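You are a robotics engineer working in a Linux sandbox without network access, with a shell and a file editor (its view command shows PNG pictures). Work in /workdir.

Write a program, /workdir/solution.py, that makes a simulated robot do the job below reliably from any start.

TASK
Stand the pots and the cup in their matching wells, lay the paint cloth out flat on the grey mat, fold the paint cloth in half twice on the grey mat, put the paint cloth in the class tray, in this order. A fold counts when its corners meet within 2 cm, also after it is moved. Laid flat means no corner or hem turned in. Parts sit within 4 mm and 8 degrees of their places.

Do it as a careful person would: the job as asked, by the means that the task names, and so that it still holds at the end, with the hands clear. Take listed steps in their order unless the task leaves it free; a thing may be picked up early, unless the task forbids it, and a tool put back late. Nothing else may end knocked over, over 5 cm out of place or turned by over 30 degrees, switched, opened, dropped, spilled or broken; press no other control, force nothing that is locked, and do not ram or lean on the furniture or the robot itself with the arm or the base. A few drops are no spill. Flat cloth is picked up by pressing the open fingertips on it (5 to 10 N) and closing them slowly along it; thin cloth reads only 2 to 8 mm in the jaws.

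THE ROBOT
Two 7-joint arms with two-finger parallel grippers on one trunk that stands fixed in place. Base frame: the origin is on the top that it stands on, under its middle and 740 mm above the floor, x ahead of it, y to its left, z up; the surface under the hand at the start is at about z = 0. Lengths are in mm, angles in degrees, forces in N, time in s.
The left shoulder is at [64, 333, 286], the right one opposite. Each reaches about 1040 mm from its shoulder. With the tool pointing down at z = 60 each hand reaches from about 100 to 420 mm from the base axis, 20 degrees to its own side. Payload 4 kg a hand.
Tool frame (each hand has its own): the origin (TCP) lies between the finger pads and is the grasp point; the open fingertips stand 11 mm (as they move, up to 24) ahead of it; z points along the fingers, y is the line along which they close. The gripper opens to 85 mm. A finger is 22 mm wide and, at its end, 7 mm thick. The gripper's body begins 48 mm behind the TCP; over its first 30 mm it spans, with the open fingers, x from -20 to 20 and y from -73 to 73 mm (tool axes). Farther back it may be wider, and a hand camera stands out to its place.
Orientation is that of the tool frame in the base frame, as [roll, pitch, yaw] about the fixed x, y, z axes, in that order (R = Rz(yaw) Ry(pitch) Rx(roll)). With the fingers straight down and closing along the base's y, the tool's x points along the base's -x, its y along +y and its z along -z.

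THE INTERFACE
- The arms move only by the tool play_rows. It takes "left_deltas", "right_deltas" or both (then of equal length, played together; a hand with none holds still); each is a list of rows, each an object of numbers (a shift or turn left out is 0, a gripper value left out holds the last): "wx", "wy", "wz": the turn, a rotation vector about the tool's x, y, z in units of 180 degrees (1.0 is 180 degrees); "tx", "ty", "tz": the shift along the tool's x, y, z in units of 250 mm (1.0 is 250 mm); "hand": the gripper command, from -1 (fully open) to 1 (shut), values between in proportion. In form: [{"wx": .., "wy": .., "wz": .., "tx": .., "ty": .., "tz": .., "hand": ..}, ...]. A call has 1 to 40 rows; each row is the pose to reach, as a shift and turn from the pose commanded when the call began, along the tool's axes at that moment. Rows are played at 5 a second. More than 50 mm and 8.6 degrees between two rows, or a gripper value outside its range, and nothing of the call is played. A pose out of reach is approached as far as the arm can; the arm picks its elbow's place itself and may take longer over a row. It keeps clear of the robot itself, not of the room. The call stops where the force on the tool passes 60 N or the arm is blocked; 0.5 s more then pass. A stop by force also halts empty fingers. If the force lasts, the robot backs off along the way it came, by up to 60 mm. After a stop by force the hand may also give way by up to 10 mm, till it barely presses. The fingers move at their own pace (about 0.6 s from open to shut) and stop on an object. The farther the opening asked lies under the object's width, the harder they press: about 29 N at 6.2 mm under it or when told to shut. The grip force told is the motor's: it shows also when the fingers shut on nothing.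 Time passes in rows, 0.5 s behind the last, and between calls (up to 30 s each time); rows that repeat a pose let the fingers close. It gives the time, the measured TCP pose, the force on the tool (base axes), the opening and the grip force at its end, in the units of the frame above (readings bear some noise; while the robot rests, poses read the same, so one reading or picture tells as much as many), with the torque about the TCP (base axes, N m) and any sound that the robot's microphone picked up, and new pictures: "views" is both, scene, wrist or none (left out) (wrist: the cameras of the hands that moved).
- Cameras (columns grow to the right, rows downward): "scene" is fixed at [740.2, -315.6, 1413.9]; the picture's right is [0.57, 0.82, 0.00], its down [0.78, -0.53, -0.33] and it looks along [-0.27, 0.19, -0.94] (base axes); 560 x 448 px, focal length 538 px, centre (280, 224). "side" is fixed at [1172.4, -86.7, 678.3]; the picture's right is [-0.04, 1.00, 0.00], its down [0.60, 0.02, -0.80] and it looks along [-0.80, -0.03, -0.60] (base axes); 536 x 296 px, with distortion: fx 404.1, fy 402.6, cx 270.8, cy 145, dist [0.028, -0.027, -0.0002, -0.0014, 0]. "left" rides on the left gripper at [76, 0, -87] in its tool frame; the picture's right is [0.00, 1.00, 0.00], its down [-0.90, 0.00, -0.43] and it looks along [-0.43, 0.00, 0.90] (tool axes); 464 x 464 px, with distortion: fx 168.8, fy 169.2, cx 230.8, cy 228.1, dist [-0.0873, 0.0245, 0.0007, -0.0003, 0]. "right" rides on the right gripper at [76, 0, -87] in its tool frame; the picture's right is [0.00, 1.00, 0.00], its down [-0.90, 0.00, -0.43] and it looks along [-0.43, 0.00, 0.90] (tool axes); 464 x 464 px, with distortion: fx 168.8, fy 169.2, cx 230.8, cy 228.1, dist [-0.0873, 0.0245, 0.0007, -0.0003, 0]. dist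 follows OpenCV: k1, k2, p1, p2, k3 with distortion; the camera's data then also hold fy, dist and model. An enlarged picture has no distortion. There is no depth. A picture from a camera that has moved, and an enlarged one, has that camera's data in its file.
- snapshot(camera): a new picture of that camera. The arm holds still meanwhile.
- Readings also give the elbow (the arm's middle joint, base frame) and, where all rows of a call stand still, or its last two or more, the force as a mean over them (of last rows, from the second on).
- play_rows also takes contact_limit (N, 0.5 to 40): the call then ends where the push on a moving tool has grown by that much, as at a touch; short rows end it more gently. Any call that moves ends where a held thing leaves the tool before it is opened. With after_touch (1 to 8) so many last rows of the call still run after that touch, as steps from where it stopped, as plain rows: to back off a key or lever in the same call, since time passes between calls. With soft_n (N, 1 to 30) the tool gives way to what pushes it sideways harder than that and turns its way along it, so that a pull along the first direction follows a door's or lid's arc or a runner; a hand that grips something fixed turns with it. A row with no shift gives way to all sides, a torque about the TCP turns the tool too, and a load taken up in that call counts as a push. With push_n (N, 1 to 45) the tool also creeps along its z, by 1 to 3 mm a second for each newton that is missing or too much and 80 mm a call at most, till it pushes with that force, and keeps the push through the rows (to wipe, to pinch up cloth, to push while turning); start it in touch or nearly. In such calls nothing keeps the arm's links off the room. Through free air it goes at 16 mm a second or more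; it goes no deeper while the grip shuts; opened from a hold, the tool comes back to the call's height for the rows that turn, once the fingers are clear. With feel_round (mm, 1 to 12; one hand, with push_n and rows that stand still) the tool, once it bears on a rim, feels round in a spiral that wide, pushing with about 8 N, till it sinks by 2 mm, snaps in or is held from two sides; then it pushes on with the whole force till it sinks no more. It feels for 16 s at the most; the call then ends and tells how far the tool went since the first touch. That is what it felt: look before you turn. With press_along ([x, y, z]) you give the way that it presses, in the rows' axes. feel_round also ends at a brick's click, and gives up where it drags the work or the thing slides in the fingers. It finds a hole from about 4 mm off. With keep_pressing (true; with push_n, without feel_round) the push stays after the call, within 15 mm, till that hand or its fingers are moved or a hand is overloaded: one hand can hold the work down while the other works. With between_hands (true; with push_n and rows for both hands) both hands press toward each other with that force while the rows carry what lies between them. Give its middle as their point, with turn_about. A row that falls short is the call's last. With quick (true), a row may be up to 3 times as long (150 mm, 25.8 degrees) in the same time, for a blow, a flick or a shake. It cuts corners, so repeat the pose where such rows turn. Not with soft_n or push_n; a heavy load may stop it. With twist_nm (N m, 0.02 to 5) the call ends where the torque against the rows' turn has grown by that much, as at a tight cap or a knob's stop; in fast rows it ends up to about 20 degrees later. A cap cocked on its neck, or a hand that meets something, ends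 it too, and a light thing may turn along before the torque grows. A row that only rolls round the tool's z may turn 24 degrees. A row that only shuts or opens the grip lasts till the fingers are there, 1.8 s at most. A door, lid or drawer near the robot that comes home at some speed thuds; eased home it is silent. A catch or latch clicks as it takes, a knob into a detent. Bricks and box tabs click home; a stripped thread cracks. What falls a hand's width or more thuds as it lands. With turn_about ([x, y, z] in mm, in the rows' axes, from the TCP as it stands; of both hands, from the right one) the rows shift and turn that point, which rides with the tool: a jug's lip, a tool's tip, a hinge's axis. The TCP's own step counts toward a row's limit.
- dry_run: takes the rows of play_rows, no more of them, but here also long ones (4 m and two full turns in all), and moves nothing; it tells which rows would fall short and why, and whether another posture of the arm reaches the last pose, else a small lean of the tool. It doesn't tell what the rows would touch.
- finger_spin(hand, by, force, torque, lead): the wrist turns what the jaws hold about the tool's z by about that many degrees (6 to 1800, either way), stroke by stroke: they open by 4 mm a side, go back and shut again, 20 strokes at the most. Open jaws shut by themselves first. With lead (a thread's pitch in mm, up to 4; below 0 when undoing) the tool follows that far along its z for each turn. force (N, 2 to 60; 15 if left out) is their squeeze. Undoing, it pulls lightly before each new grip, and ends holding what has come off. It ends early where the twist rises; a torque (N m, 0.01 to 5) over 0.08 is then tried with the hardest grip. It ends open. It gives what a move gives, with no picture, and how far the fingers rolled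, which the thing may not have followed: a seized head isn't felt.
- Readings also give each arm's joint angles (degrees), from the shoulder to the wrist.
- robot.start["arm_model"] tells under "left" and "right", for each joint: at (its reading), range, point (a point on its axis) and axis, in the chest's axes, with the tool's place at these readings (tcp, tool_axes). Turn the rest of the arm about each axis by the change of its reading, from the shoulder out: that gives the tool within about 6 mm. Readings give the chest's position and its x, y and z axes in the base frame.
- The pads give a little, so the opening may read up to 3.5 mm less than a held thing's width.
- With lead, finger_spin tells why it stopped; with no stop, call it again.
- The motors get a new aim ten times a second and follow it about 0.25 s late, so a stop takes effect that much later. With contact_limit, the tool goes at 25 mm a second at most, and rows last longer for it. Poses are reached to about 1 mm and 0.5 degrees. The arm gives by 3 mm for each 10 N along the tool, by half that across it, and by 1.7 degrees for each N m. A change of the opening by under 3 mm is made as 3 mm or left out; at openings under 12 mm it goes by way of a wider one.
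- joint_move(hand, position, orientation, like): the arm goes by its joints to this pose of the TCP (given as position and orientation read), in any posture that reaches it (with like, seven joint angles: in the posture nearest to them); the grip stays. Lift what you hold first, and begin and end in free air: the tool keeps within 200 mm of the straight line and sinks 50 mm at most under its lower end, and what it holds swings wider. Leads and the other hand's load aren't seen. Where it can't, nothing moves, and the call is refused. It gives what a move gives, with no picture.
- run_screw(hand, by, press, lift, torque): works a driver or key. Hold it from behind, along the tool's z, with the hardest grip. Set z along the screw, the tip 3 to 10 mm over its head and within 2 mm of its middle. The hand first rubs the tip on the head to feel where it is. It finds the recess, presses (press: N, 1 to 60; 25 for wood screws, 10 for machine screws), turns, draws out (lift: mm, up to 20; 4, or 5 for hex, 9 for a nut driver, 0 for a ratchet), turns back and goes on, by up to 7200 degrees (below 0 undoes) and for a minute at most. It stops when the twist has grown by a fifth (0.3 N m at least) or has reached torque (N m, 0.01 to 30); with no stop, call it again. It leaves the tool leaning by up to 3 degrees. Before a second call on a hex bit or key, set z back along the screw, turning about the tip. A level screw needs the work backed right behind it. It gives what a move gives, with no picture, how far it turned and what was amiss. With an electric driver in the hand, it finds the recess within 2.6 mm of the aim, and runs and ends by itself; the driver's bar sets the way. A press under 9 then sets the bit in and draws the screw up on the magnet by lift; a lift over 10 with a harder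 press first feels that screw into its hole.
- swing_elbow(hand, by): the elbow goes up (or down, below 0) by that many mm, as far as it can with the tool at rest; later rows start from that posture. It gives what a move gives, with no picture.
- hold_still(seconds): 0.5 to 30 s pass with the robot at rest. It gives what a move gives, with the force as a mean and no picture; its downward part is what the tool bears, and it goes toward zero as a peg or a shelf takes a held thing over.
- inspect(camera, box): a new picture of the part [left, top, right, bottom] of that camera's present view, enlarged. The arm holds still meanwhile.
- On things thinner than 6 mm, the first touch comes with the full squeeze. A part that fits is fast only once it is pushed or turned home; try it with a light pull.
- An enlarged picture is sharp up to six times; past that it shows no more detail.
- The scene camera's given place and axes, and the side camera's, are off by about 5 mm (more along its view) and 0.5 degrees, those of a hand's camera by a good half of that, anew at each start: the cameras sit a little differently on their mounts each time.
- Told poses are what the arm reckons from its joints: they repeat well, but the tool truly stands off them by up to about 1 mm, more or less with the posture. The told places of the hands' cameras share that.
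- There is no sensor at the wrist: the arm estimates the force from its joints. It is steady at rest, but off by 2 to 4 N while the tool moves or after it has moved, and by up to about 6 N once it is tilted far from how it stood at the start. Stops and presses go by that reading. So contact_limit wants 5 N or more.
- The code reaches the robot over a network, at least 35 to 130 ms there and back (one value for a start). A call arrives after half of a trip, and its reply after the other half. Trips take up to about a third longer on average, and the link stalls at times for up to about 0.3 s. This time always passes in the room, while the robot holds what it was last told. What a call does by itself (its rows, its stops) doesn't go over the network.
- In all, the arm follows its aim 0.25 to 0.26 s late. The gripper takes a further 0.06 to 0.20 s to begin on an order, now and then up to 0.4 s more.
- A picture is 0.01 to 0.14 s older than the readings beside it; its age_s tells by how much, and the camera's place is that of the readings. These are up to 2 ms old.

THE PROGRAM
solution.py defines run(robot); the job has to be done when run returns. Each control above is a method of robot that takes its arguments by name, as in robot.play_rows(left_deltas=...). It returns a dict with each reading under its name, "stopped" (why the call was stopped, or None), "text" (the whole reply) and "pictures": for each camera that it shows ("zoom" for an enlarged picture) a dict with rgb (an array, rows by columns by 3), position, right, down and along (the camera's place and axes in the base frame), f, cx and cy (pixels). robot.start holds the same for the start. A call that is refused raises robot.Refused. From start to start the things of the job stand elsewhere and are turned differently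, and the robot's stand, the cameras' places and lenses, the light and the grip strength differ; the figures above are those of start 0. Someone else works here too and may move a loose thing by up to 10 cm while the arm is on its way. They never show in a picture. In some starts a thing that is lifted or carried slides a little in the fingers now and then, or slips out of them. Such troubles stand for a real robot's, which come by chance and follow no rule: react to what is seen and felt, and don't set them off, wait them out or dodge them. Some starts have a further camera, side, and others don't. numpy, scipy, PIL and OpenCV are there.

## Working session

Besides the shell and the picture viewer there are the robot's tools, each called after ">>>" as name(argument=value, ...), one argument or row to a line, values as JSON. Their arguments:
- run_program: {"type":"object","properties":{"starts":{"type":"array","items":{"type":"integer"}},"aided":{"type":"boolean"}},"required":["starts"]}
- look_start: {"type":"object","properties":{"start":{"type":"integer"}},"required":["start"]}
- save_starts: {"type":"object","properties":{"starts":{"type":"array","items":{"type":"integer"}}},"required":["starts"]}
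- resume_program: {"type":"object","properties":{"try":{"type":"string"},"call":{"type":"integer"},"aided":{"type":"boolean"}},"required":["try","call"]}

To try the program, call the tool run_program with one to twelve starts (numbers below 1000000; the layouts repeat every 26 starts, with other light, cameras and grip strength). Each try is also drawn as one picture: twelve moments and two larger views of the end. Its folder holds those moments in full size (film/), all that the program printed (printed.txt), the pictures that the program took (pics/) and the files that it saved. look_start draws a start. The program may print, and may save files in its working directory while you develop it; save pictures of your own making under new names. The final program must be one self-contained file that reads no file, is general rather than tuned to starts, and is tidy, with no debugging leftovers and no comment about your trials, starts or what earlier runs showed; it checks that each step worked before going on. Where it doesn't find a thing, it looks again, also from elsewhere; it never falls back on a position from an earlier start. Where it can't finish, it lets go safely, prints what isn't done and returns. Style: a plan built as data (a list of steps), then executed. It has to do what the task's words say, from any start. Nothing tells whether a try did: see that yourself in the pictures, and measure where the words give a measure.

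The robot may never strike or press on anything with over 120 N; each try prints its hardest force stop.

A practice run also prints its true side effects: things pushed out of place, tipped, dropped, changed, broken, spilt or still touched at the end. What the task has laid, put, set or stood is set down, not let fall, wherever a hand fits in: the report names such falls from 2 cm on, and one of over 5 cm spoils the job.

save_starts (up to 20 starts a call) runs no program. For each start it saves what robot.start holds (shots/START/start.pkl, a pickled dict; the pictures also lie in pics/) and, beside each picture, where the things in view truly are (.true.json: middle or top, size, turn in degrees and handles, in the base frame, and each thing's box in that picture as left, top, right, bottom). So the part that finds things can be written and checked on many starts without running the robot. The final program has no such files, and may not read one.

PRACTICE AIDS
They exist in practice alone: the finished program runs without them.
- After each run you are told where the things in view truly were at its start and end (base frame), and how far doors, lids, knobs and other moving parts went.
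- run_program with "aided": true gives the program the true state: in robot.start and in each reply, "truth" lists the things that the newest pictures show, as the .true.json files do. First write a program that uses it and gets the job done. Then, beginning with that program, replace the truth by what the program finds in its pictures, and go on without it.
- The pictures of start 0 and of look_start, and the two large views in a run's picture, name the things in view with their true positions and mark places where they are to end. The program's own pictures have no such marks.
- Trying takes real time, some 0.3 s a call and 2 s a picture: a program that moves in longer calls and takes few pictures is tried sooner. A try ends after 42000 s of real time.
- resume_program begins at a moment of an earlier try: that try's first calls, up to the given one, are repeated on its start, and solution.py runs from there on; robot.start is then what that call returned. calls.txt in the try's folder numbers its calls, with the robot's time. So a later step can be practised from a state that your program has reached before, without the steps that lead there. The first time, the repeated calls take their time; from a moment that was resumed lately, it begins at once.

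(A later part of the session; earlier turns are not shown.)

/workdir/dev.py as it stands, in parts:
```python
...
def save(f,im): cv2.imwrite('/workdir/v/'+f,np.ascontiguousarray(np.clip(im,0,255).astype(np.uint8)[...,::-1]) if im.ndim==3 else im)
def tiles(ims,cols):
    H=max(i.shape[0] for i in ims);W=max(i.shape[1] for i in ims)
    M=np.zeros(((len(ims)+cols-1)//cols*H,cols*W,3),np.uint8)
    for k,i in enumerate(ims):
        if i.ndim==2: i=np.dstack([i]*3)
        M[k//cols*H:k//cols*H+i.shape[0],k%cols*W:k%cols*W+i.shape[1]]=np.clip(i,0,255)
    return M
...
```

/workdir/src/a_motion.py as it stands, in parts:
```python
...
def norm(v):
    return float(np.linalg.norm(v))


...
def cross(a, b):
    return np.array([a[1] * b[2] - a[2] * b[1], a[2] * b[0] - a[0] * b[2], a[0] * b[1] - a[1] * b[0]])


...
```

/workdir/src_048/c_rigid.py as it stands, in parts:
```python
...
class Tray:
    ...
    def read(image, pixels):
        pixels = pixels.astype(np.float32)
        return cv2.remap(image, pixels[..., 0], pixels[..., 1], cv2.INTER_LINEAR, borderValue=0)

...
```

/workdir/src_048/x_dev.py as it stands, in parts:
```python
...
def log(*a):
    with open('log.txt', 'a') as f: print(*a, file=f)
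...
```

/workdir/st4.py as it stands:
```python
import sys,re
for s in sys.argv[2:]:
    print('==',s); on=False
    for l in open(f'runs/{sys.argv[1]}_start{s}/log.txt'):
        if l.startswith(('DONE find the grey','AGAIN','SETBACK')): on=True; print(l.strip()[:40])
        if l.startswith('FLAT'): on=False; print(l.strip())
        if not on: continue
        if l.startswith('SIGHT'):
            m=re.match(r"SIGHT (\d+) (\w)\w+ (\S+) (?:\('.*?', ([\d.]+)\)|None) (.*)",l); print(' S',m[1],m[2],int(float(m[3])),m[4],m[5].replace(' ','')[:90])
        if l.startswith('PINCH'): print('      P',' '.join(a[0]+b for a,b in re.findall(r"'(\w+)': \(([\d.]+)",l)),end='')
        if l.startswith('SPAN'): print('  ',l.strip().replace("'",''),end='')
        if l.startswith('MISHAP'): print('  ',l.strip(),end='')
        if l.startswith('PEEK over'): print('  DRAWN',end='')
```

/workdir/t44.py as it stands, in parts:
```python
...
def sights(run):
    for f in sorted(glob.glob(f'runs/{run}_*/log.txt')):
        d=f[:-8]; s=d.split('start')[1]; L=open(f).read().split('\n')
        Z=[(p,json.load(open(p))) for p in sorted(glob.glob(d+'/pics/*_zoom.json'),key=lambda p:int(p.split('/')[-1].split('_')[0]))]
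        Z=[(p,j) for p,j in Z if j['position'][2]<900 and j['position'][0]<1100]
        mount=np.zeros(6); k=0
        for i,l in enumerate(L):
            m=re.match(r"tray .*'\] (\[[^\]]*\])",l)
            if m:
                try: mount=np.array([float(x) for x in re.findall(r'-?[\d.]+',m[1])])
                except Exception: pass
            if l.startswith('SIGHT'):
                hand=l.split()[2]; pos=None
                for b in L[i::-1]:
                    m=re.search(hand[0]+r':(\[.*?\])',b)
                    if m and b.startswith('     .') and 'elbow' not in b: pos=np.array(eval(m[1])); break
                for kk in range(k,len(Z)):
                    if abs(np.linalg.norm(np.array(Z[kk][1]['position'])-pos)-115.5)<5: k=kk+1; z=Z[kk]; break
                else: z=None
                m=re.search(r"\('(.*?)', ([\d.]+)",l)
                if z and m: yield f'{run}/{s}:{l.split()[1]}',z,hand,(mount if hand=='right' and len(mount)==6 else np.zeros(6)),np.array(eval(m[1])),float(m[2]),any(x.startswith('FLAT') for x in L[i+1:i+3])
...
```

```bash
cd /workdir && python3 - <<'E'
import glob,cv2,numpy as np,dev,re
items=[]
for d in sorted(glob.glob('runs/049_*')):
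    L=open(d+'/log.txt').read().split('\n')
    for i,l in enumerate(L):
        m=re.match(r'PIC (\d+) shut',l)
        if m:
            n=int(m[1]); T=None
            for l2 in L[i:]:
                if l2.startswith('FOLDED'):
                    T=re.search(r'TRUE \((\d+), (\d+), (\d+)\)',l2)[3]; break
            items.append((d,n,T))
ims=[]
for d,n,T in items:
    for f in (f'{d}/x{n:02d}_shut_left.png',f'{d}/x{n+1:02d}_foldlift_left.png'):
        im=cv2.imread(f)
        if im is None: im=np.zeros((200,200,3),np.uint8)
        im=im[...,::-1]; s=250/max(im.shape[:2]); im=np.ascontiguousarray(cv2.resize(im,None,fx=s,fy=s,interpolation=cv2.INTER_AREA))
        cv2.putText(im,f'{d[-3:]} T{T}',(2,13),0,0.5,(255,255,0),1); ims.append(im)
dev.save('a.png',dev.tiles(ims,6))
print(items)
E
```

```text
[('runs/049_start235', 2, '20'), ('runs/049_start236', 2, '189'), ('runs/049_start239', 2, '10'), ('runs/049_start239', 7, None), ('runs/049_start241', 2, '13'), ('runs/049_start241', 7, '15'), ('runs/049_start242', 2, '16'), ('runs/049_start242', 7, '207'), ('runs/049_start244', 2, '11'), ('runs/049_start244', 7, '55'), ('runs/049_start247', 2, '45'), ('runs/049_start249', 2, '22'), ('runs/049_start251', 2, '9'), ('runs/049_start251', 7, '188'), ('runs/049_start252', 2, '13'), ('runs/049_start252', 7, '14'), ('runs/049_start254', 2, '13'), ('runs/049_start257', 2, '14'), ('runs/049_start257', 7, '10')]
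```

View /workdir/v/a.png

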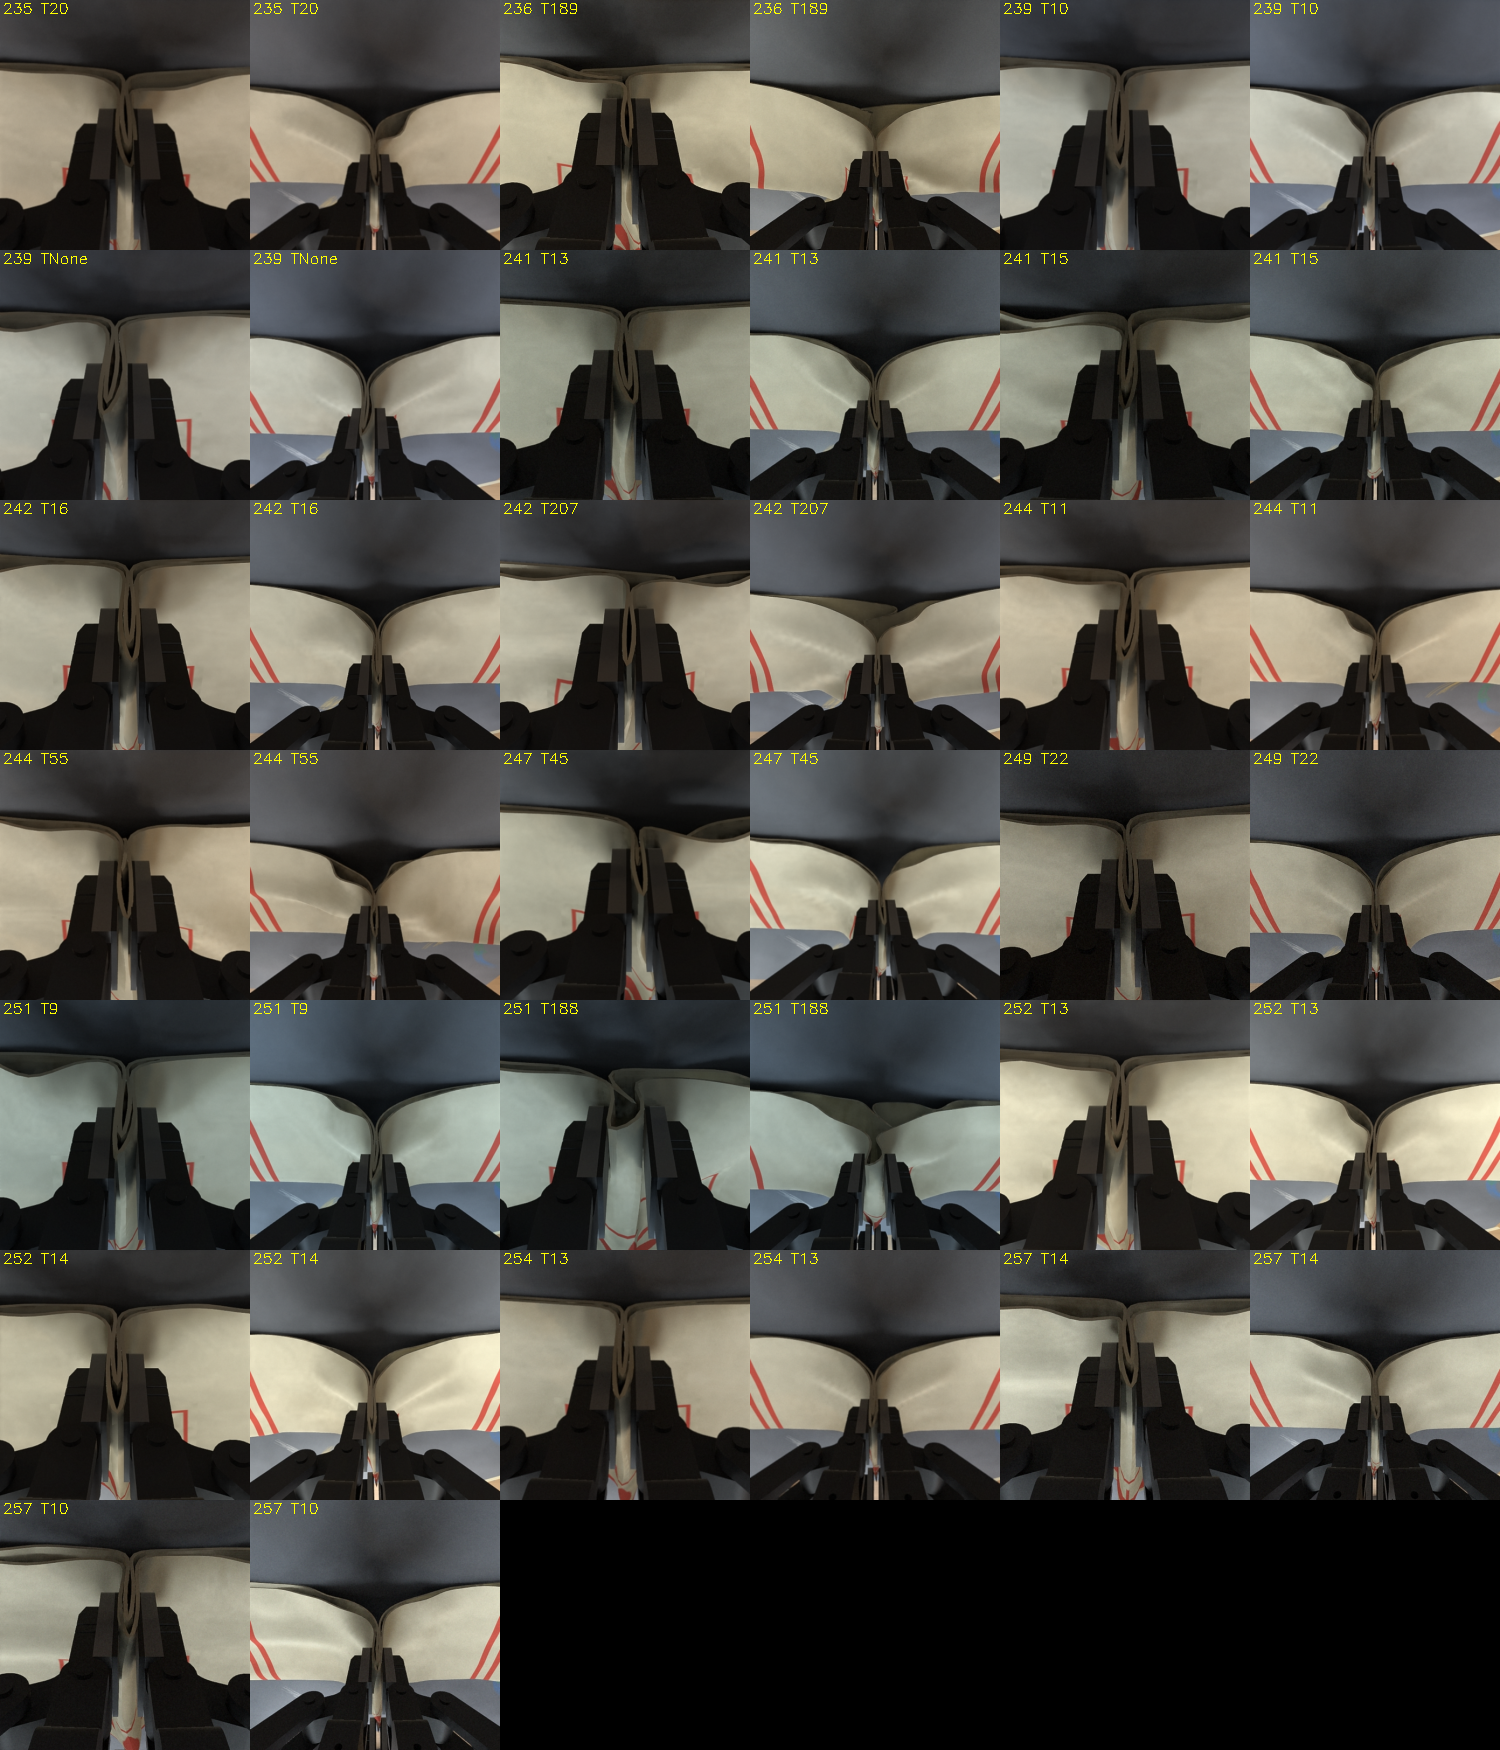

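```bash
cd /workdir && python3 - <<'E'
import glob,cv2,numpy as np,dev,re
ims=[]
for d,n in (('236',2),('242',7),('244',7),('247',2),('251',7),('235',2)):
    for f in (f'runs/049_start{d}/x{n:02d}_shut_left.png',f'runs/049_start{d}/x{n+1:02d}_foldlift_left.png'):
        im=cv2.imread(f)[...,::-1]; im=im[int(.1*len(im)):int(.75*len(im))]
        s=480/im.shape[1]; im=np.ascontiguousarray(cv2.resize(im,None,fx=s,fy=s,interpolation=cv2.INTER_AREA))
        im=np.clip(255*(im/255.)**0.6,0,255).astype(np.uint8)
        cv2.putText(im,f'{d}',(2,13),0,0.5,(255,255,0),1); ims.append(im)
dev.save('a.png',dev.tiles(ims,4))
E
python3 st4.py 049 247 249 254 | cut -c1-1500
```

```text
== 247
DONE find the grey mat 304.5
 S 1 r 309 0.28 []
      P l8.3 S 2 r 346 0.41 []
      P r7.7   SPAN diagonal 393 {left: np.float32(-0.06), right: 0.15} S 3 l 380 0.45 [(0,5,1,0.66,1.0),(0,67,1,0.56,1.0)]
      P l3.5   SPAN diagonal 330 {left: 0.36, right: -0.0} S 4 r 415 0.67 [(3,1,1,1.0,1.0),(0,28,-1,0.75,0.9)]
      P r8.8   SPAN diagonal 355 {left: 0.21, right: np.float32(-0.1)} S 5 r 446 0.33 []
      P r3.5   SPAN diagonal 324 {left: 0.06, right: np.float32(-0.25)} S 6 r 481 0.35 []
      P r2.9   SPAN diagonal 162 {left: -0.09, right: np.float32(0.33)} S 7 l 528 0.51 [(1,1,1,1.0,1.0),(1,141,-1,0.91,0.0)]
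      P l2.9   SPAN diagonal 374 {left: 1.0, right: np.float32(0.18)} S 8 r 562 0.61 [(0,5,-1,0.97,1.0),(3,31,1,0.89,0.2)]
      P r3.2   SPAN long 374 {left: 0.85, right: 0.97} S 9 l 598 0.53 [(2,3,1,0.97,1.0),(3,9,-1,0.97,1.0)]
      P l2.9   SPAN diagonal 191 {left: 0.97, right: 0.82} S 10 r 649 0.41 [(1,16,-1,0.93,0.0),(1,80,1,0.87,0.0)]
      P r2.9   SPAN diagonal 438 {left: 0.82, right: 0.93} S 11 l 684 0.45 [(0,5,1,0.99,1.0),(2,9,-1,0.89,1.0)]
      P l2.9   SPAN long 381 {left: 0.99, right: 0.78} S 12 r 721 0.1 []
   MISHAP the hands found no way to take the cloth S 13 r 745 0.39 [(2,3,1,0.99,1.0)]
      P r1.9   SPAN diagonal 422 {left: 0.84, right: 0.42} S 14 r 780 0.54 [(3,1,1,0.99,1.0),(1,5,-1,0.94,1.0),(2,44,1,0.93,1.0)]
      P r2.9   SPAN long 375 {left: 0.69, right: 0.94} S 15 l 814 0.79 [(2,8,-1,0.99,1.0),(3,4,1,0.98,1.0),(0,11,-1,0.86,0.9)]
  DRAWN S 16 r 834 1.0 [(2,3,-1,1.0,1.0),(3,2,1,1.0,1.0),(0,3,-1,1.0,1.0),(1,1,1,0.91,1.0)]
FLAT 834.2 1.0
SETBACK fold the cloth a second time 923
 S 19 r 925 0.28 [(2,120,-1,0.72,1.0)]
 S 20 r 928 0.28 [(2,121,-1,0.67,1.0)]
      P l3.5 S 21 r 964 0.35 [(0,4,1,0.99,1.0),(3,134,-1,0.97,1.0)]
      P r2.9   SPAN diagonal 275 {left: -0.45, right: 0.97} S 22 l 1008 0.32 [(1,3,1,1.0,1.0),(1,105,-1,1.0,1.0)]
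      P l2.9   SPAN diagonal 415 {left: 1.0, right: 0.82}== 249
DONE find the grey mat 138.6
 S 1 r 143 0.29 []
      P l4.0 S 2 r 180 0.39 [(1,0,-1,1.0,1.0)]
      P r3.6   SPAN diagonal 316 {left: np.float32(-0.08), right: 0.7} S 3 l 215 0.67 [(0,3,1,0.74,1.0)]
      P l2.4   SPAN diagonal 372 {left: 0.74, right: 0.55} S 4 r 247 0.77 [(1,49,1,0.99,1.0),(3,4,1,0.99,1.0),(2,4,-1,0.99,1.0),(0,28,-1,0.73,1.0)]
 S 5 r 253 0.81 [(3,4,1,0.99,1.0),(0,46,-1,0.99,1.0),(1,49,1,0.99,1.0),(2,3,-1,0.98,1.0)]
      P l4.4 r2.4   SPAN long 373 {left: 0.69, right: 0.98} S 6 l 289 0.75 [(1,2,-1,1.0,1.0),(0,2,1,1.0,1.0),(3,54,-1,0.98,1.0)]
  DRAWN S 7 r 317 1.0 [(3,2,-1,0.99,1.0),(1,5,-1,0.99,1.0),(0,3,1,0.99,1.0),(2,6,1,0.99,1.0)]
FLAT 317.3 1.0
SETBACK fold the cloth a second time 409
 S 10 r 412 0.26 [(2,134,-1,0.99,1.0),(1,5,1,0.96,1.0)]
 S 11 r 414 0.26 [(2,134,-1,0.98,1.0),(1,5,1,0.94,1.0)]
      P l5.2 S 12 r 449 0.36 [(3,139,-1,0.99,1.0),(0,2,1,0.99,1.0),(2,154,1,0.67,1.0)]
      P r5.2   MISHAP the cloth left the right hand S 13 r 493 0.24 [(0,4,1,1.0,1.0),(0,135,-1,0.99,1.0)]
      P r10.8   SPAN diagonal 270 {left: -0.6, right: 0.69} S 14 l 533 0.37 [(1,0,-1,0.8,1.0)]
      P l2.4   SPAN diagonal 372 {left: 0.8, right: 0.54} S 15 r 565 0.55 [(2,2,-1,0.99,1.0),(1,16,1,0.69,0.7)]
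      P r2.0   SPAN diagonal 266 {left: 0.65, right: np.float32(0.02)}   MISHAP the hands found no way to take the cloth   MISHAP the hands found no way to take the cloth   MISHAP the hands found no way to take the cloth S 16 r 611 0.29 []
      P l4.4 S 17 r 647 0.35 [(3,3,-1,1.0,1.0),(3,134,1,1.0,0.3)]
      P r4.8   SPAN diagonal 383 {left: np.float32(-0.11), right: 0.7} S 18 l 681 0.38 [(0,6,-1,0.79,1.0),(1,42,1,0.58,1.0)]
      P l4.8   SPAN diagonal 349 {left: 0.02, right: 0.55} S 19 l 720 0.35 [(0,2,-1,0.97,1.0)]
      P l7.6   SPAN diagonal 378 {left: 0.15, right: 0.4} S 20 l 756 0.39 [(0,5,-1,1.0,1.0)]
      P l5.6   SPAN diagonal 370 {left: 0.11, right: 0.25} S 21 l 799 0.42 [(0,2,-1,1.0,1.0)]
      P l6.8   SPAN diagonal 364 {left: np.float32(0.1), right: 0.1} S 22 r 837 0.37 [(0,3,-1,0.95,1.0),(3,24,-1,0.86,1.0),(3,64,1,0.95,0.0)]
      P r3.2   SPAN diagonal 337 {left: np.float32(-0.05), right: 0.95} S 23 l 871 0.33 [(3,11,-1,0.95,1.0)]
      P l7.2   SPAN diagonal 316 {left: np.float32(-0.05), right: 0.8} S 24 l 910 0.29 [(3,2,-1,1.0,1.0)]
      P l4.0   SPAN diagonal 199 {left: 0.12, right: 0.65}== 254
DONE find the grey mat 136.7
 S 1 r 142 0.3 [(3,9,-1,0.85,1.0)]
      P l2.3 S 2 r 179 0.39 [(1,3,-1,0.98,1.0),(1,129,1,0.94,0.9)]
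      P r2.3   SPAN diagonal 439 {left: 0.7, right: 0.98} S 3 l 208 0.52 [(0,2,1,0.98,1.0),(2,3,-1,0.7,1.0),(3,48,-1,0.96,0.0)]
      P l2.3   SPAN long 376 {left: 0.98, right: 0.83} S 4 r 250 0.77 [(2,1,-1,0.99,1.0),(3,15,1,1.0,0.6),(1,2,1,0.85,0.9),(0,21,-1,0.79,0.5)]
  DRAWN S 5 r 279 1.0 [(1,2,1,0.99,1.0),(2,2,-1,0.99,1.0),(0,3,-1,0.98,1.0),(3,16,1,1.0,0.7)]
      P l2.3 r2.3   SPAN long 373 {left: 1.0, right: 0.99} S 6 r 317 0.78 [(1,2,-1,0.99,1.0),(0,4,1,0.98,1.0),(2,21,1,0.75,1.0)]
  DRAWN S 7 r 338 1.0 [(3,7,-1,1.0,1.0),(2,2,1,1.0,1.0),(1,3,-1,1.0,1.0),(0,2,1,1.0,1.0)]
FLAT 338.5 1.0
SETBACK put the cloth in the tray 453.6
 S 11 r 455 0.27 [(3,136,-1,0.77,1.0)]
 S 12 r 458 0.27 [(3,135,-1,0.7,1.0)]
 S 13 r 460 0.27 [(3,134,-1,0.71,1.0)]
      P r1.9 S 14 l 493 0.41 [(0,5,-1,0.89,1.0),(3,5,-1,0.84,1.0),(0,99,1,0.67,0.7)]
      P l4.6   SPAN diagonal 289 {left: 0.54, right: -0.15}   MISHAP the hands found no way to take the cloth   MISHAP the hands found no way to take the cloth   MISHAP the hands found no way to take the cloth S 15 r 555 0.23 []
      P l4.6 S 16 r 591 0.25 [(1,43,1,0.69,1.0)]
      P r2.3   SPAN diagonal 361 {left: -0.0, right: 0.69} S 17 l 621 0.27 [(0,98,-1,0.64,1.0),(1,4,1,0.63,1.0)]
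      P l4.2   SPAN diagonal 406 {left: 0.34, right: 0.54} S 18 l 653 0.28 []
      P l5.7   SPAN diagonal 344 {left: 0.15, right: 0.39} S 19 l 683 0.28 [(1,4,1,0.62,1.0)]
      P l6.8   SPAN diagonal 304 {left: np.float32(-0.16), right: 0.24} S 20 l 728 0.3 [(3,17,1,0.62,1.0)]
      P l3.0   SPAN diagonal 377 {left: 0.62, right: 0.09} S 21 r 763 0.46 [(1,1,-1,0.99,1.0),(2,84,1,0.82,1.0),(0,11,1,0.8,0.3)]
      P r2.3   SPAN long 385 {left: 0.47, right: 0.99} S 22 l 793 0.13 []
   MISHAP the hands found no way to take the cloth S 23 l 815 0.48 [(0,50,1,1.0,1.0),(3,2,-1,0.99,1.0)]
      P l1.9   SPAN diagonal 439 {left: 0.99, right: 0.84} S 24 r 852 0.48 [(0,6,-1,1.0,1.0),(2,4,1,0.99,1.0)]
      P r3.0   SPAN long 372 {left: 0.84, right: 0.99} S 25 l 888 0.77 [(0,2,1,1.0,1.0),(1,8,-1,0.99,1.0),(3,4,-1,0.96,1.0)]
  DRAWN S 26 r 910 1.0 [(1,2,-1,1.0,1.0),(0,5,1,0.99,1.0),(3,5,-1,0.99,1.0),(2,2,1,0.94,1.0)]
FLAT 910.1 1.0
```

View /workdir/v/a.png

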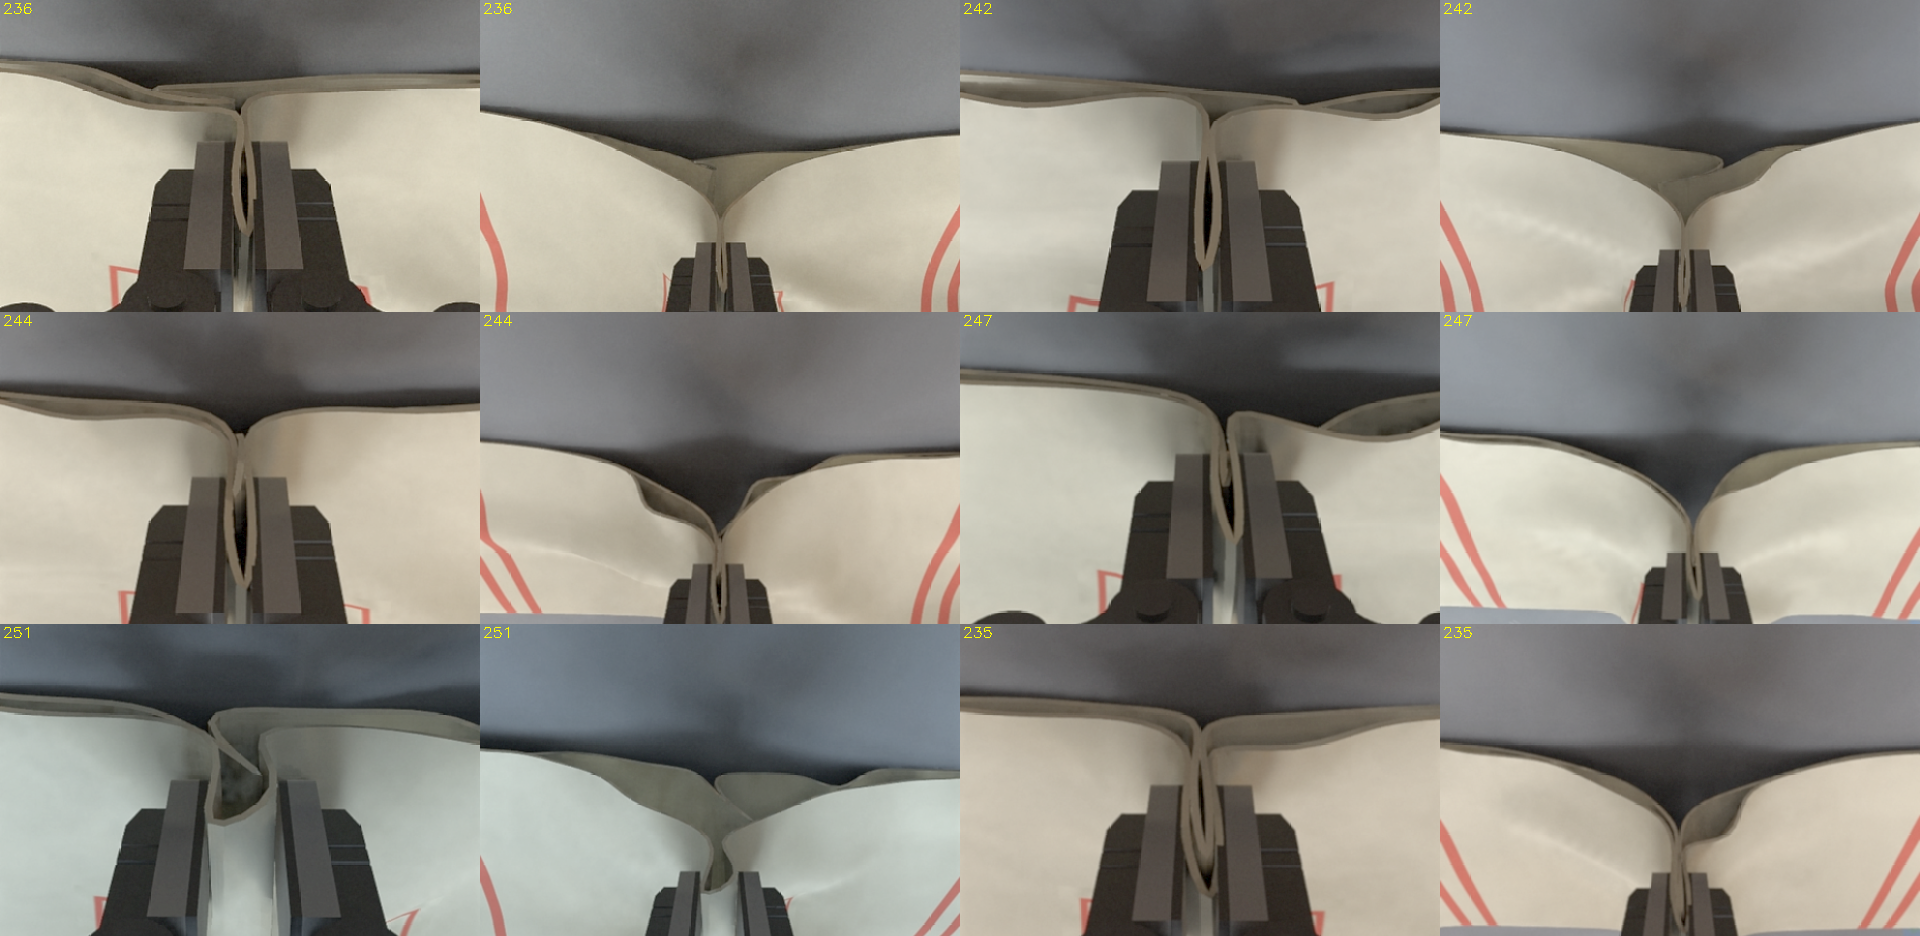

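```bash
cd /workdir && cat > t48.py <<'E'
import glob,re,sys,numpy as np,ast
for run in sys.argv[1:]:
  for d in sorted(glob.glob(f'runs/{run}_*')):
    L=open(d+'/log.txt').read().split('\n'); last=None;k=0
    for i,l in enumerate(L):
        if l.startswith('SIGHT'):
            m=re.search(r"\('(\[\[.*?\]\])'",l)
            if m: last=np.array(ast.literal_eval(m[1]),float)
        if l.startswith('FLAT'):
            k+=1;C=last[:,:2]; area=np.cross(np.r_[C[1]-C[0],0],np.r_[C[3]-C[0],0])[2]
            far='01' if C[:2,0].mean()>C[2:,0].mean() else '23'
            ang=np.degrees(np.arctan2(*(C[1]-C[0])[::-1]))
            P=[];F=[]
            for l2 in L[i+1:]:
                if l2.startswith(('FLAT','AGAIN','SETBACK')): break
                if l2.startswith('PINCH'): P.append('/'.join(re.findall(r"\(([\d.]+), ",l2)))
                if l2.startswith('FOLDED'): F.append(re.search(r'TRUE \((.*)\)',l2)[1] if 'TRUE (' in l2 else '')
            print(d[5:],k,'face','A' if area>0 else 'B','T',far,round(ang),P[:3],F[1:3])
E
python3 t48.py 047 048 049
```

```text
047_start131 1 face B T 01 -90 ['3.3/3.3', '3.5', '5.9'] ['11, 3, 11', '7, 4, 9']
047_start131 2 face B T 01 180 ['4.0/3.3', '4.8', '4.4'] ['11, 3, 18', '8, 3, 15']
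047_start132 1 face A T 23 -90 ['2.8/3.2', '4.4', '6.0'] ['17, 17, 18', '15, 11, 25']
047_start135 1 face B T 01 -179 ['2.8/2.8', '2.0', '4.0'] ['10, 44, 44']
047_start137 1 face B T 01 -180 ['3.2/4.1', '2.0', '5.6'] ['11, 1, 12', '11, 8, 14']
047_start137 2 face A T 23 -1 ['2.8/2.8', '4.1'] []
047_start138 1 face B T 01 -90 ['2.4/2.8', '3.2', '6.4'] ['15, 4, 17', '10, 3, 13']
047_start143 1 face B T 23 89 ['2.3/2.3', '5.2', '4.4'] ['49, 32, 56']
047_start145 1 face A T 23 -90 ['4.8/4.0', '5.7', '5.7'] ['1, 10, 15', '2, 38, 45']
047_start147 1 face A T 23 -89 ['3.2/2.8', '4.8', '4.8'] ['51, 28, 55']
047_start150 1 face B T 01 -89 ['2.9/3.2', '5.2', '5.2'] ['12, 5, 12', '8, 7, 12']
047_start153 1 face A T 01 90 ['2.4/2.4', '5.2', '4.8'] ['14, 2, 14', '25, 3, 29']
047_start154 1 face B T 01 -90 ['2.7/2.7', '4.5', '6.0'] ['6, 5, 9', '2, 3, 7']
047_start154 2 face A T 23 -91 ['2.7/2.7', '4.8', '3.6'] ['5, 21, 39']
047_start155 1 face B T 01 -91 ['2.7/2.7', '4.0', '4.4'] ['16, 9, 16', '12, 6, 12']
048_start208 1 face B T 01 -91 ['2.4/2.8', '2.4', '4.3'] ['10, 10, 13', '7, 6, 8']
048_start208 2 face A T 23 -91 ['2.8/3.2', '4.1', '5.6'] ['14, 14, 15', '12, 4, 14']
048_start211 1 face B T 01 180 ['3.2/2.8', '4.4', '5.3'] ['10, 9, 11', '8, 9, 9']
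048_start211 2 face A T 23 -90 ['3.2/3.2', '3.2', '6.4'] ['3, 12, 12', '4, 11, 11']
048_start212 1 face B T 01 -90 ['3.2/2.4', '3.6', '6.5'] ['10, 7, 13', '8, 6, 10']
048_start214 1 face B T 23 -179 ['3.1/3.1', '2.5', '4.5'] ['14, 13, 16', '6, 5, 7']
048_start217 1 face B T 01 -90 ['2.4/3.2', '4.8', '6.4'] ['8, 7, 13', '7, 7, 9']
048_start217 2 face B T 01 -90 ['2.4/4.0', '4.8', '4.8'] ['10, 4, 18']
048_start219 1 face B T 01 -89 ['3.7/4.1', '5.1', '4.4'] ['10, 10, 13', '9, 10, 12']
048_start220 1 face B T 01 -91 ['2.4/2.4', '4.4', '4.8'] ['10, 5, 13', '7, 4, 9']
048_start222 1 face A T 23 -91 ['2.8/3.2', '3.2', '6.4'] ['6, 12, 12', '6, 10, 10']
048_start222 2 face A T 23 -179 ['2.8/4.0', '3.6', '6.0'] ['5, 15, 15', '5, 9, 9']
048_start224 1 face B T 01 -91 ['3.1/2.3', '4.3', '5.5'] ['11, 3, 15', '8, 1, 11']
048_start227 1 face A T 23 -90 ['2.9/2.9', '3.2', '4.3'] ['8, 16, 16', '9, 12, 12']
048_start229 1 face B T 01 -179 ['3.3/3.5', '4.0', '6.4'] ['13, 6, 16', '9, 6, 12']
049_start235 1 face A T 23 -91 ['2.8/2.8', '3.7', '4.8'] ['4, 20, 20']
049_start236 1 face B T 01 0 ['2.4/2.9', '4.3', '3.1'] ['51, 27, 189']
049_start239 1 face B T 01 -92 ['2.8/3.1', '4.5', '6.4'] ['7, 6, 10', '5, 6, 7']
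049_start239 2 face A T 23 -91 ['2.8/3.1', '4.5', '6.7'] []
049_start241 1 face B T 01 -90 ['2.8/2.8', '3.8', '6.3'] ['11, 3, 13', '9, 3, 10']
049_start241 2 face B T 01 -89 ['2.8/2.8', '3.1', '4.9'] ['11, 11, 15', '11, 11, 12']
049_start242 1 face B T 01 -90 ['2.3/2.3', '4.3', '5.2'] ['13, 3, 16', '8, 3, 12']
049_start242 2 face A T 23 1 ['2.3/2.9', '3.2', '3.2'] ['6, 78, 207']
049_start244 1 face B T 01 -92 ['3.2/2.3', '4.3', '6.5'] ['9, 5, 11', '7, 5, 8']
049_start244 2 face B T 23 92 ['2.3/2.9', '4.0', '3.6'] ['53, 27, 55']
049_start247 1 face B T 01 -90 ['2.9/2.9', '2.4', '4.5'] ['19, 45, 45']
049_start249 1 face A T 23 -90 ['2.8/2.4', '2.0', '4.0'] ['14, 22, 22']
049_start251 1 face A T 23 -89 ['3.2/3.2', '3.7', '6.4'] ['1, 9, 9', '1, 8, 8']
049_start251 2 face B T 23 91 ['3.7/3.9', '2.8', '12.0'] ['34, 62, 188']
049_start252 1 face B T 01 -90 ['3.2/3.2', '6.8', '6.5'] ['10, 5, 13', '8, 5, 8']
049_start252 2 face A T 23 -91 ['3.6/3.6', '4.3', '4.3'] ['9, 12, 14', '9, 9, 11']
049_start254 1 face A T 23 -90 ['2.3/2.3', '4.6', '4.6'] ['1, 13, 13', '2, 21, 25']
049_start254 2 face A T 23 -90 ['2.3/2.3', '4.9'] []
049_start257 1 face A T 01 91 ['2.7/2.7', '3.4', '4.6'] ['14, 4, 14', '8, 4, 8']
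049_start257 2 face B T 23 89 ['4.6/2.7', '4.2', '5.7'] ['2, 8, 10', '2, 5, 7']
```

```bash
cd /workdir; cat > t49.py <<'E'
import glob,re,sys,numpy as np,ast
R=[];R1=[];R3=[]
for run in sys.argv[1:]:
  for d in sorted(glob.glob(f'runs/{run}_*')):
    L=open(d+'/log.txt').read().split('\n'); last=None;stage=0
    for i,l in enumerate(L):
        if l.startswith('SIGHT'):
            m=re.search(r"\('(\[\[.*?\]\])'",l)
            if m: last=np.array(ast.literal_eval(m[1]),float)
        if l.startswith('FLAT'):
            C=last[:,:2]; stage=1; ang=np.degrees(np.arctan2(*(C[1]-C[0])[::-1]))
            T=[0,1] if C[:2,0].mean()>C[2:,0].mean() else [3,2]
            if abs(abs(ang)-90)>20: stage=0
        elif l.startswith('FOLDED') and stage==1:
            stage=2; C1=last.copy(); B=[3-t for t in T]
            if C1[T[0],1]<C1[T[1],1]: T=T[::-1];B=B[::-1]   # first: +y end
        elif l.startswith('FOLDED') and stage==2:
            stage=3; C=last
            o=[T[1],B[1],B[0],T[0]]
            off=(C[o,:2]-C[o,:2].mean(0)); m=max(np.linalg.norm(a-b) for a in off for b in off)
            print(d[5:],'f1 T-B',(C1[T,:2]-C1[B,:2]).astype(int).tolist(),'f2',off.round().astype(int).tolist(),'z',C[o,2].astype(int).tolist(),round(m))
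            if m<25: R.append(off);R1.append(C1[T,:2]-C1[B,:2])
        elif l.startswith('FOLDED') and stage==3:
            stage=0; off=(last[o,:2]-last[o,:2].mean(0)); R3.append(off)
print('f1',np.mean(R1,0).round(1).tolist(),np.std(R1,0).round(1).tolist());print('f2',np.mean(R,0).round(1).tolist(),np.std(R,0).round(1).tolist());print('tray',np.median(R3,0).round(1).tolist(),np.std(R3,0).round(1).tolist())
E
python3 t49.py 048 049; grep -n -B3 -A12 'SPAN diagonal 266' runs/049_start249/log.txt | cut -c1-260 | grep -v '^[0-9]*-       !' | head -60
```

```text
048_start208 f1 T-B [[6, 0], [5, 3]] f2 [[2, 4], [6, 0], [-2, -4], [-6, 0]] z [3, 3, 2, 1] 13
048_start208 f1 T-B [[3, -2], [2, 0]] f2 [[6, -3], [6, -4], [-2, 7], [-8, 0]] z [5, 4, 3, 1] 15
048_start211 f1 T-B [[-3, -2], [1, 1]] f2 [[2, 3], [3, 2], [2, -1], [-7, -5]] z [10, 4, 3, 1] 12
048_start212 f1 T-B [[4, 0], [5, 5]] f2 [[2, 3], [3, 2], [3, -5], [-8, 1]] z [3, 2, 1, 1] 13
048_start217 f1 T-B [[2, 0], [2, 3]] f2 [[0, 4], [2, 2], [4, -6], [-7, 0]] z [2, 1, 1, 1] 13
048_start217 f1 T-B [[3, 0], [5, 4]] f2 [[0, 1], [3, -2], [6, -4], [-10, 4]] z [5, 3, 1, 1] 18
048_start219 f1 T-B [[7, 3], [3, 1]] f2 [[2, 4], [4, 2], [2, -8], [-8, 0]] z [5, 1, 1, 1] 13
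048_start220 f1 T-B [[4, 2], [5, 0]] f2 [[2, 2], [2, 0], [4, -5], [-8, 2]] z [3, 2, 1, 1] 13
048_start222 f1 T-B [[4, -4], [4, -1]] f2 [[5, 1], [4, -1], [-2, 1], [-7, -2]] z [9, 3, 3, 1] 12
048_start224 f1 T-B [[1, 0], [1, 2]] f2 [[2, 0], [4, 0], [4, -4], [-9, 4]] z [6, 2, 1, 1] 15
048_start227 f1 T-B [[5, -3], [0, 2]] f2 [[-2, 8], [3, 4], [1, -4], [-3, -8]] z [4, 3, 2, 1] 16
049_start235 f1 T-B [[5, -2], [2, -3]] f2 [[7, -3], [3, -4], [1, 0], [-11, 6]] z [6, 3, 3, 2] 20
049_start239 f1 T-B [[3, 3], [2, 3]] f2 [[1, 1], [3, 1], [1, -5], [-6, 2]] z [6, 5, 1, 1] 10
049_start241 f1 T-B [[3, 2], [3, 0]] f2 [[2, 0], [2, -1], [2, -4], [-8, 4]] z [9, 6, 3, 1] 13
049_start241 f1 T-B [[-1, -1], [0, 4]] f2 [[0, 5], [4, 4], [6, -7], [-8, -3]] z [15, 3, 3, 1] 15
049_start242 f1 T-B [[3, -1], [1, 3]] f2 [[2, -1], [3, 0], [4, -3], [-10, 4]] z [6, 5, 3, 1] 16
049_start244 f1 T-B [[2, 0], [4, 2]] f2 [[2, 2], [2, 1], [3, -4], [-7, 1]] z [5, 4, 1, 1] 11
049_start244 f1 T-B [[4, -2], [2, 1]] f2 [[5, -3], [26, -21], [-15, 12], [-17, 13]] z [5, 1, 2, 1] 55
049_start247 f1 T-B [[1, 1], [3, 3]] f2 [[5, 0], [23, -16], [-14, 10], [-13, 6]] z [1, 1, 2, 1] 45
049_start249 f1 T-B [[3, -3], [-2, 2]] f2 [[6, -7], [8, -4], [-3, 4], [-12, 6]] z [15, 1, 2, 1] 22
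049_start251 f1 T-B [[2, -3], [3, -2]] f2 [[3, 3], [1, 0], [0, 0], [-5, -2]] z [8, 5, 3, 1] 9
049_start251 f1 T-B [[2, 0], [-2, 4]] f2 [[-11, 39], [34, -80], [24, -48], [-46, 90]] z [11, 1, 1, 2] 188
049_start252 f1 T-B [[0, -1], [1, 0]] f2 [[2, 2], [2, 1], [3, -4], [-8, 2]] z [5, 3, 1, 1] 13
049_start252 f1 T-B [[1, -8], [4, -6]] f2 [[3, 1], [4, -5], [1, 3], [-9, 0]] z [4, 3, 3, 1] 14
049_start254 f1 T-B [[4, -7], [3, -2]] f2 [[3, 2], [3, 0], [2, 0], [-8, -4]] z [5, 3, 2, 1] 13
049_start257 f1 T-B [[-2, -9], [1, -1]] f2 [[5, 2], [3, 1], [-1, 3], [-7, -5]] z [11, 2, 2, 1] 14
049_start257 f1 T-B [[-5, 5], [4, 5]] f2 [[1, 0], [2, 0], [3, -2], [-7, 1]] z [7, 6, 1, 1] 10
f1 [[2.2, -1.3], [2.5, 1.0]] [[2.8, 3.3], [1.8, 2.6]]
f2 [[2.5, 1.5], [3.4, 0.0], [1.8, -2.0], [-7.7, 0.4]] [[2.0, 2.9], [1.5, 2.3], [2.5, 3.6], [1.9, 3.5]]
tray [[-1.6, 1.4], [0.4, 2.1], [2.4, 1.5], [-0.6, -4.8]] [[4.4, 8.2], [9.3, 16.6], [6.9, 10.2], [10.1, 18.4]]
344-     . t=580.2 R5490 l:[399.3,242.4,363.9] F[0,-2,0] g2.4 q[8,5,-7,90,0,84,-115] r:[399.3,11.7,364.1] F[-2,3,2] g1.6 q[29,26,-28,66,12,91,-54] 
345-     . t=582.1 R5510 l:[399.6,260.5,364.0] F[0,-4,-1] g2.4 q[6,5,-5,91,0,84,-111] r:[398.7,-5.4,364.3] F[-3,6,-1] g1.6 q[26,24,-28,68,11,90,-52] 
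347:SPAN diagonal 266 {'left': 0.65, 'right': np.float32(0.02)}
348-PEEK hang None ('[[400,104,97],[403,260,308],[386,126,231],[376,-22,155]]', 0.15)
349-     . t=584.7 R5531 r:[399.4,-7.8,424.0] F[-1,-1,-1] g44.8 q[28,24,-28,56,11,101,-52] 
350-     . t=588.7 R5565 r:[462.2,-469.6,331.3] F[-1,1,0] g44.8 q[-21,16,-2,83,1,80,-52] 
351-  plan 9 41 25 (Corner(xy=array([399.61458862, 261.9172638 ]), course=np.float64(-80.0), side=-1, score=0.6477240085601806, tip=1.0), array([-0.98480775,  0.17364818])) {}
352-   dry: left hand would fall short: row 6, 7, 8, 9, 10 (row 6: joint 6, 7 at its end (1 is at the shoulder); short by 44.0 mm and 32.0 degrees; another postur
353-  plan 9 41 28 (Corner(xy=array([399.61458862, 261.9172638 ]), course=np.float64(-80.0), side=-1, score=0.6477240085601806, tip=1.0), array([-1.0000000e+00,  1.2246468e-16])) {}
354-   dry: left hand would fall short: row 6, 7, 8, 9, 10 (row 6: joint 6, 7 at its end (1 is at the shoulder); short by 55.0 mm and 41.0 degrees; another postur
355-  plan 9 44 28 (Corner(xy=array([399.61458862, 261.9172638 ]), course=np.float64(-80.0), side=-1, score=0.6477240085601806, tip=1.0), array([-0.98480775,  0.17364818])) {}
356-   dry: left hand would fall short: row 6, 7, 8, 9, 10 (row 6: joint 6, 7 at its end (1 is at the shoulder); short by 28.0 mm and 34.0 degrees; another postur
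357-  plan 9 44 31 (Corner(xy=array([399.61458862, 261.9172638 ]), course=np.float64(-80.0), side=-1, score=0.6477240085601806, tip=1.0), array([-1.0000000e+00,  1.2246468e-16])) {}
358-   dry: left hand would fall short: row 6, 7, 8, 9, 10 (row 6: joint 6, 7 at its end (1 is at the shoulder); short by 35.0 mm and 44.0 degrees; another postur
359-  plan 9 48 31 (Corner(xy=array([399.61458862, 261.9172638 ]), course=np.float64(-80.0), side=-1, score=0.6477240085601806, tip=1.0), array([-0.98480775,  0.17364818])) {}
```

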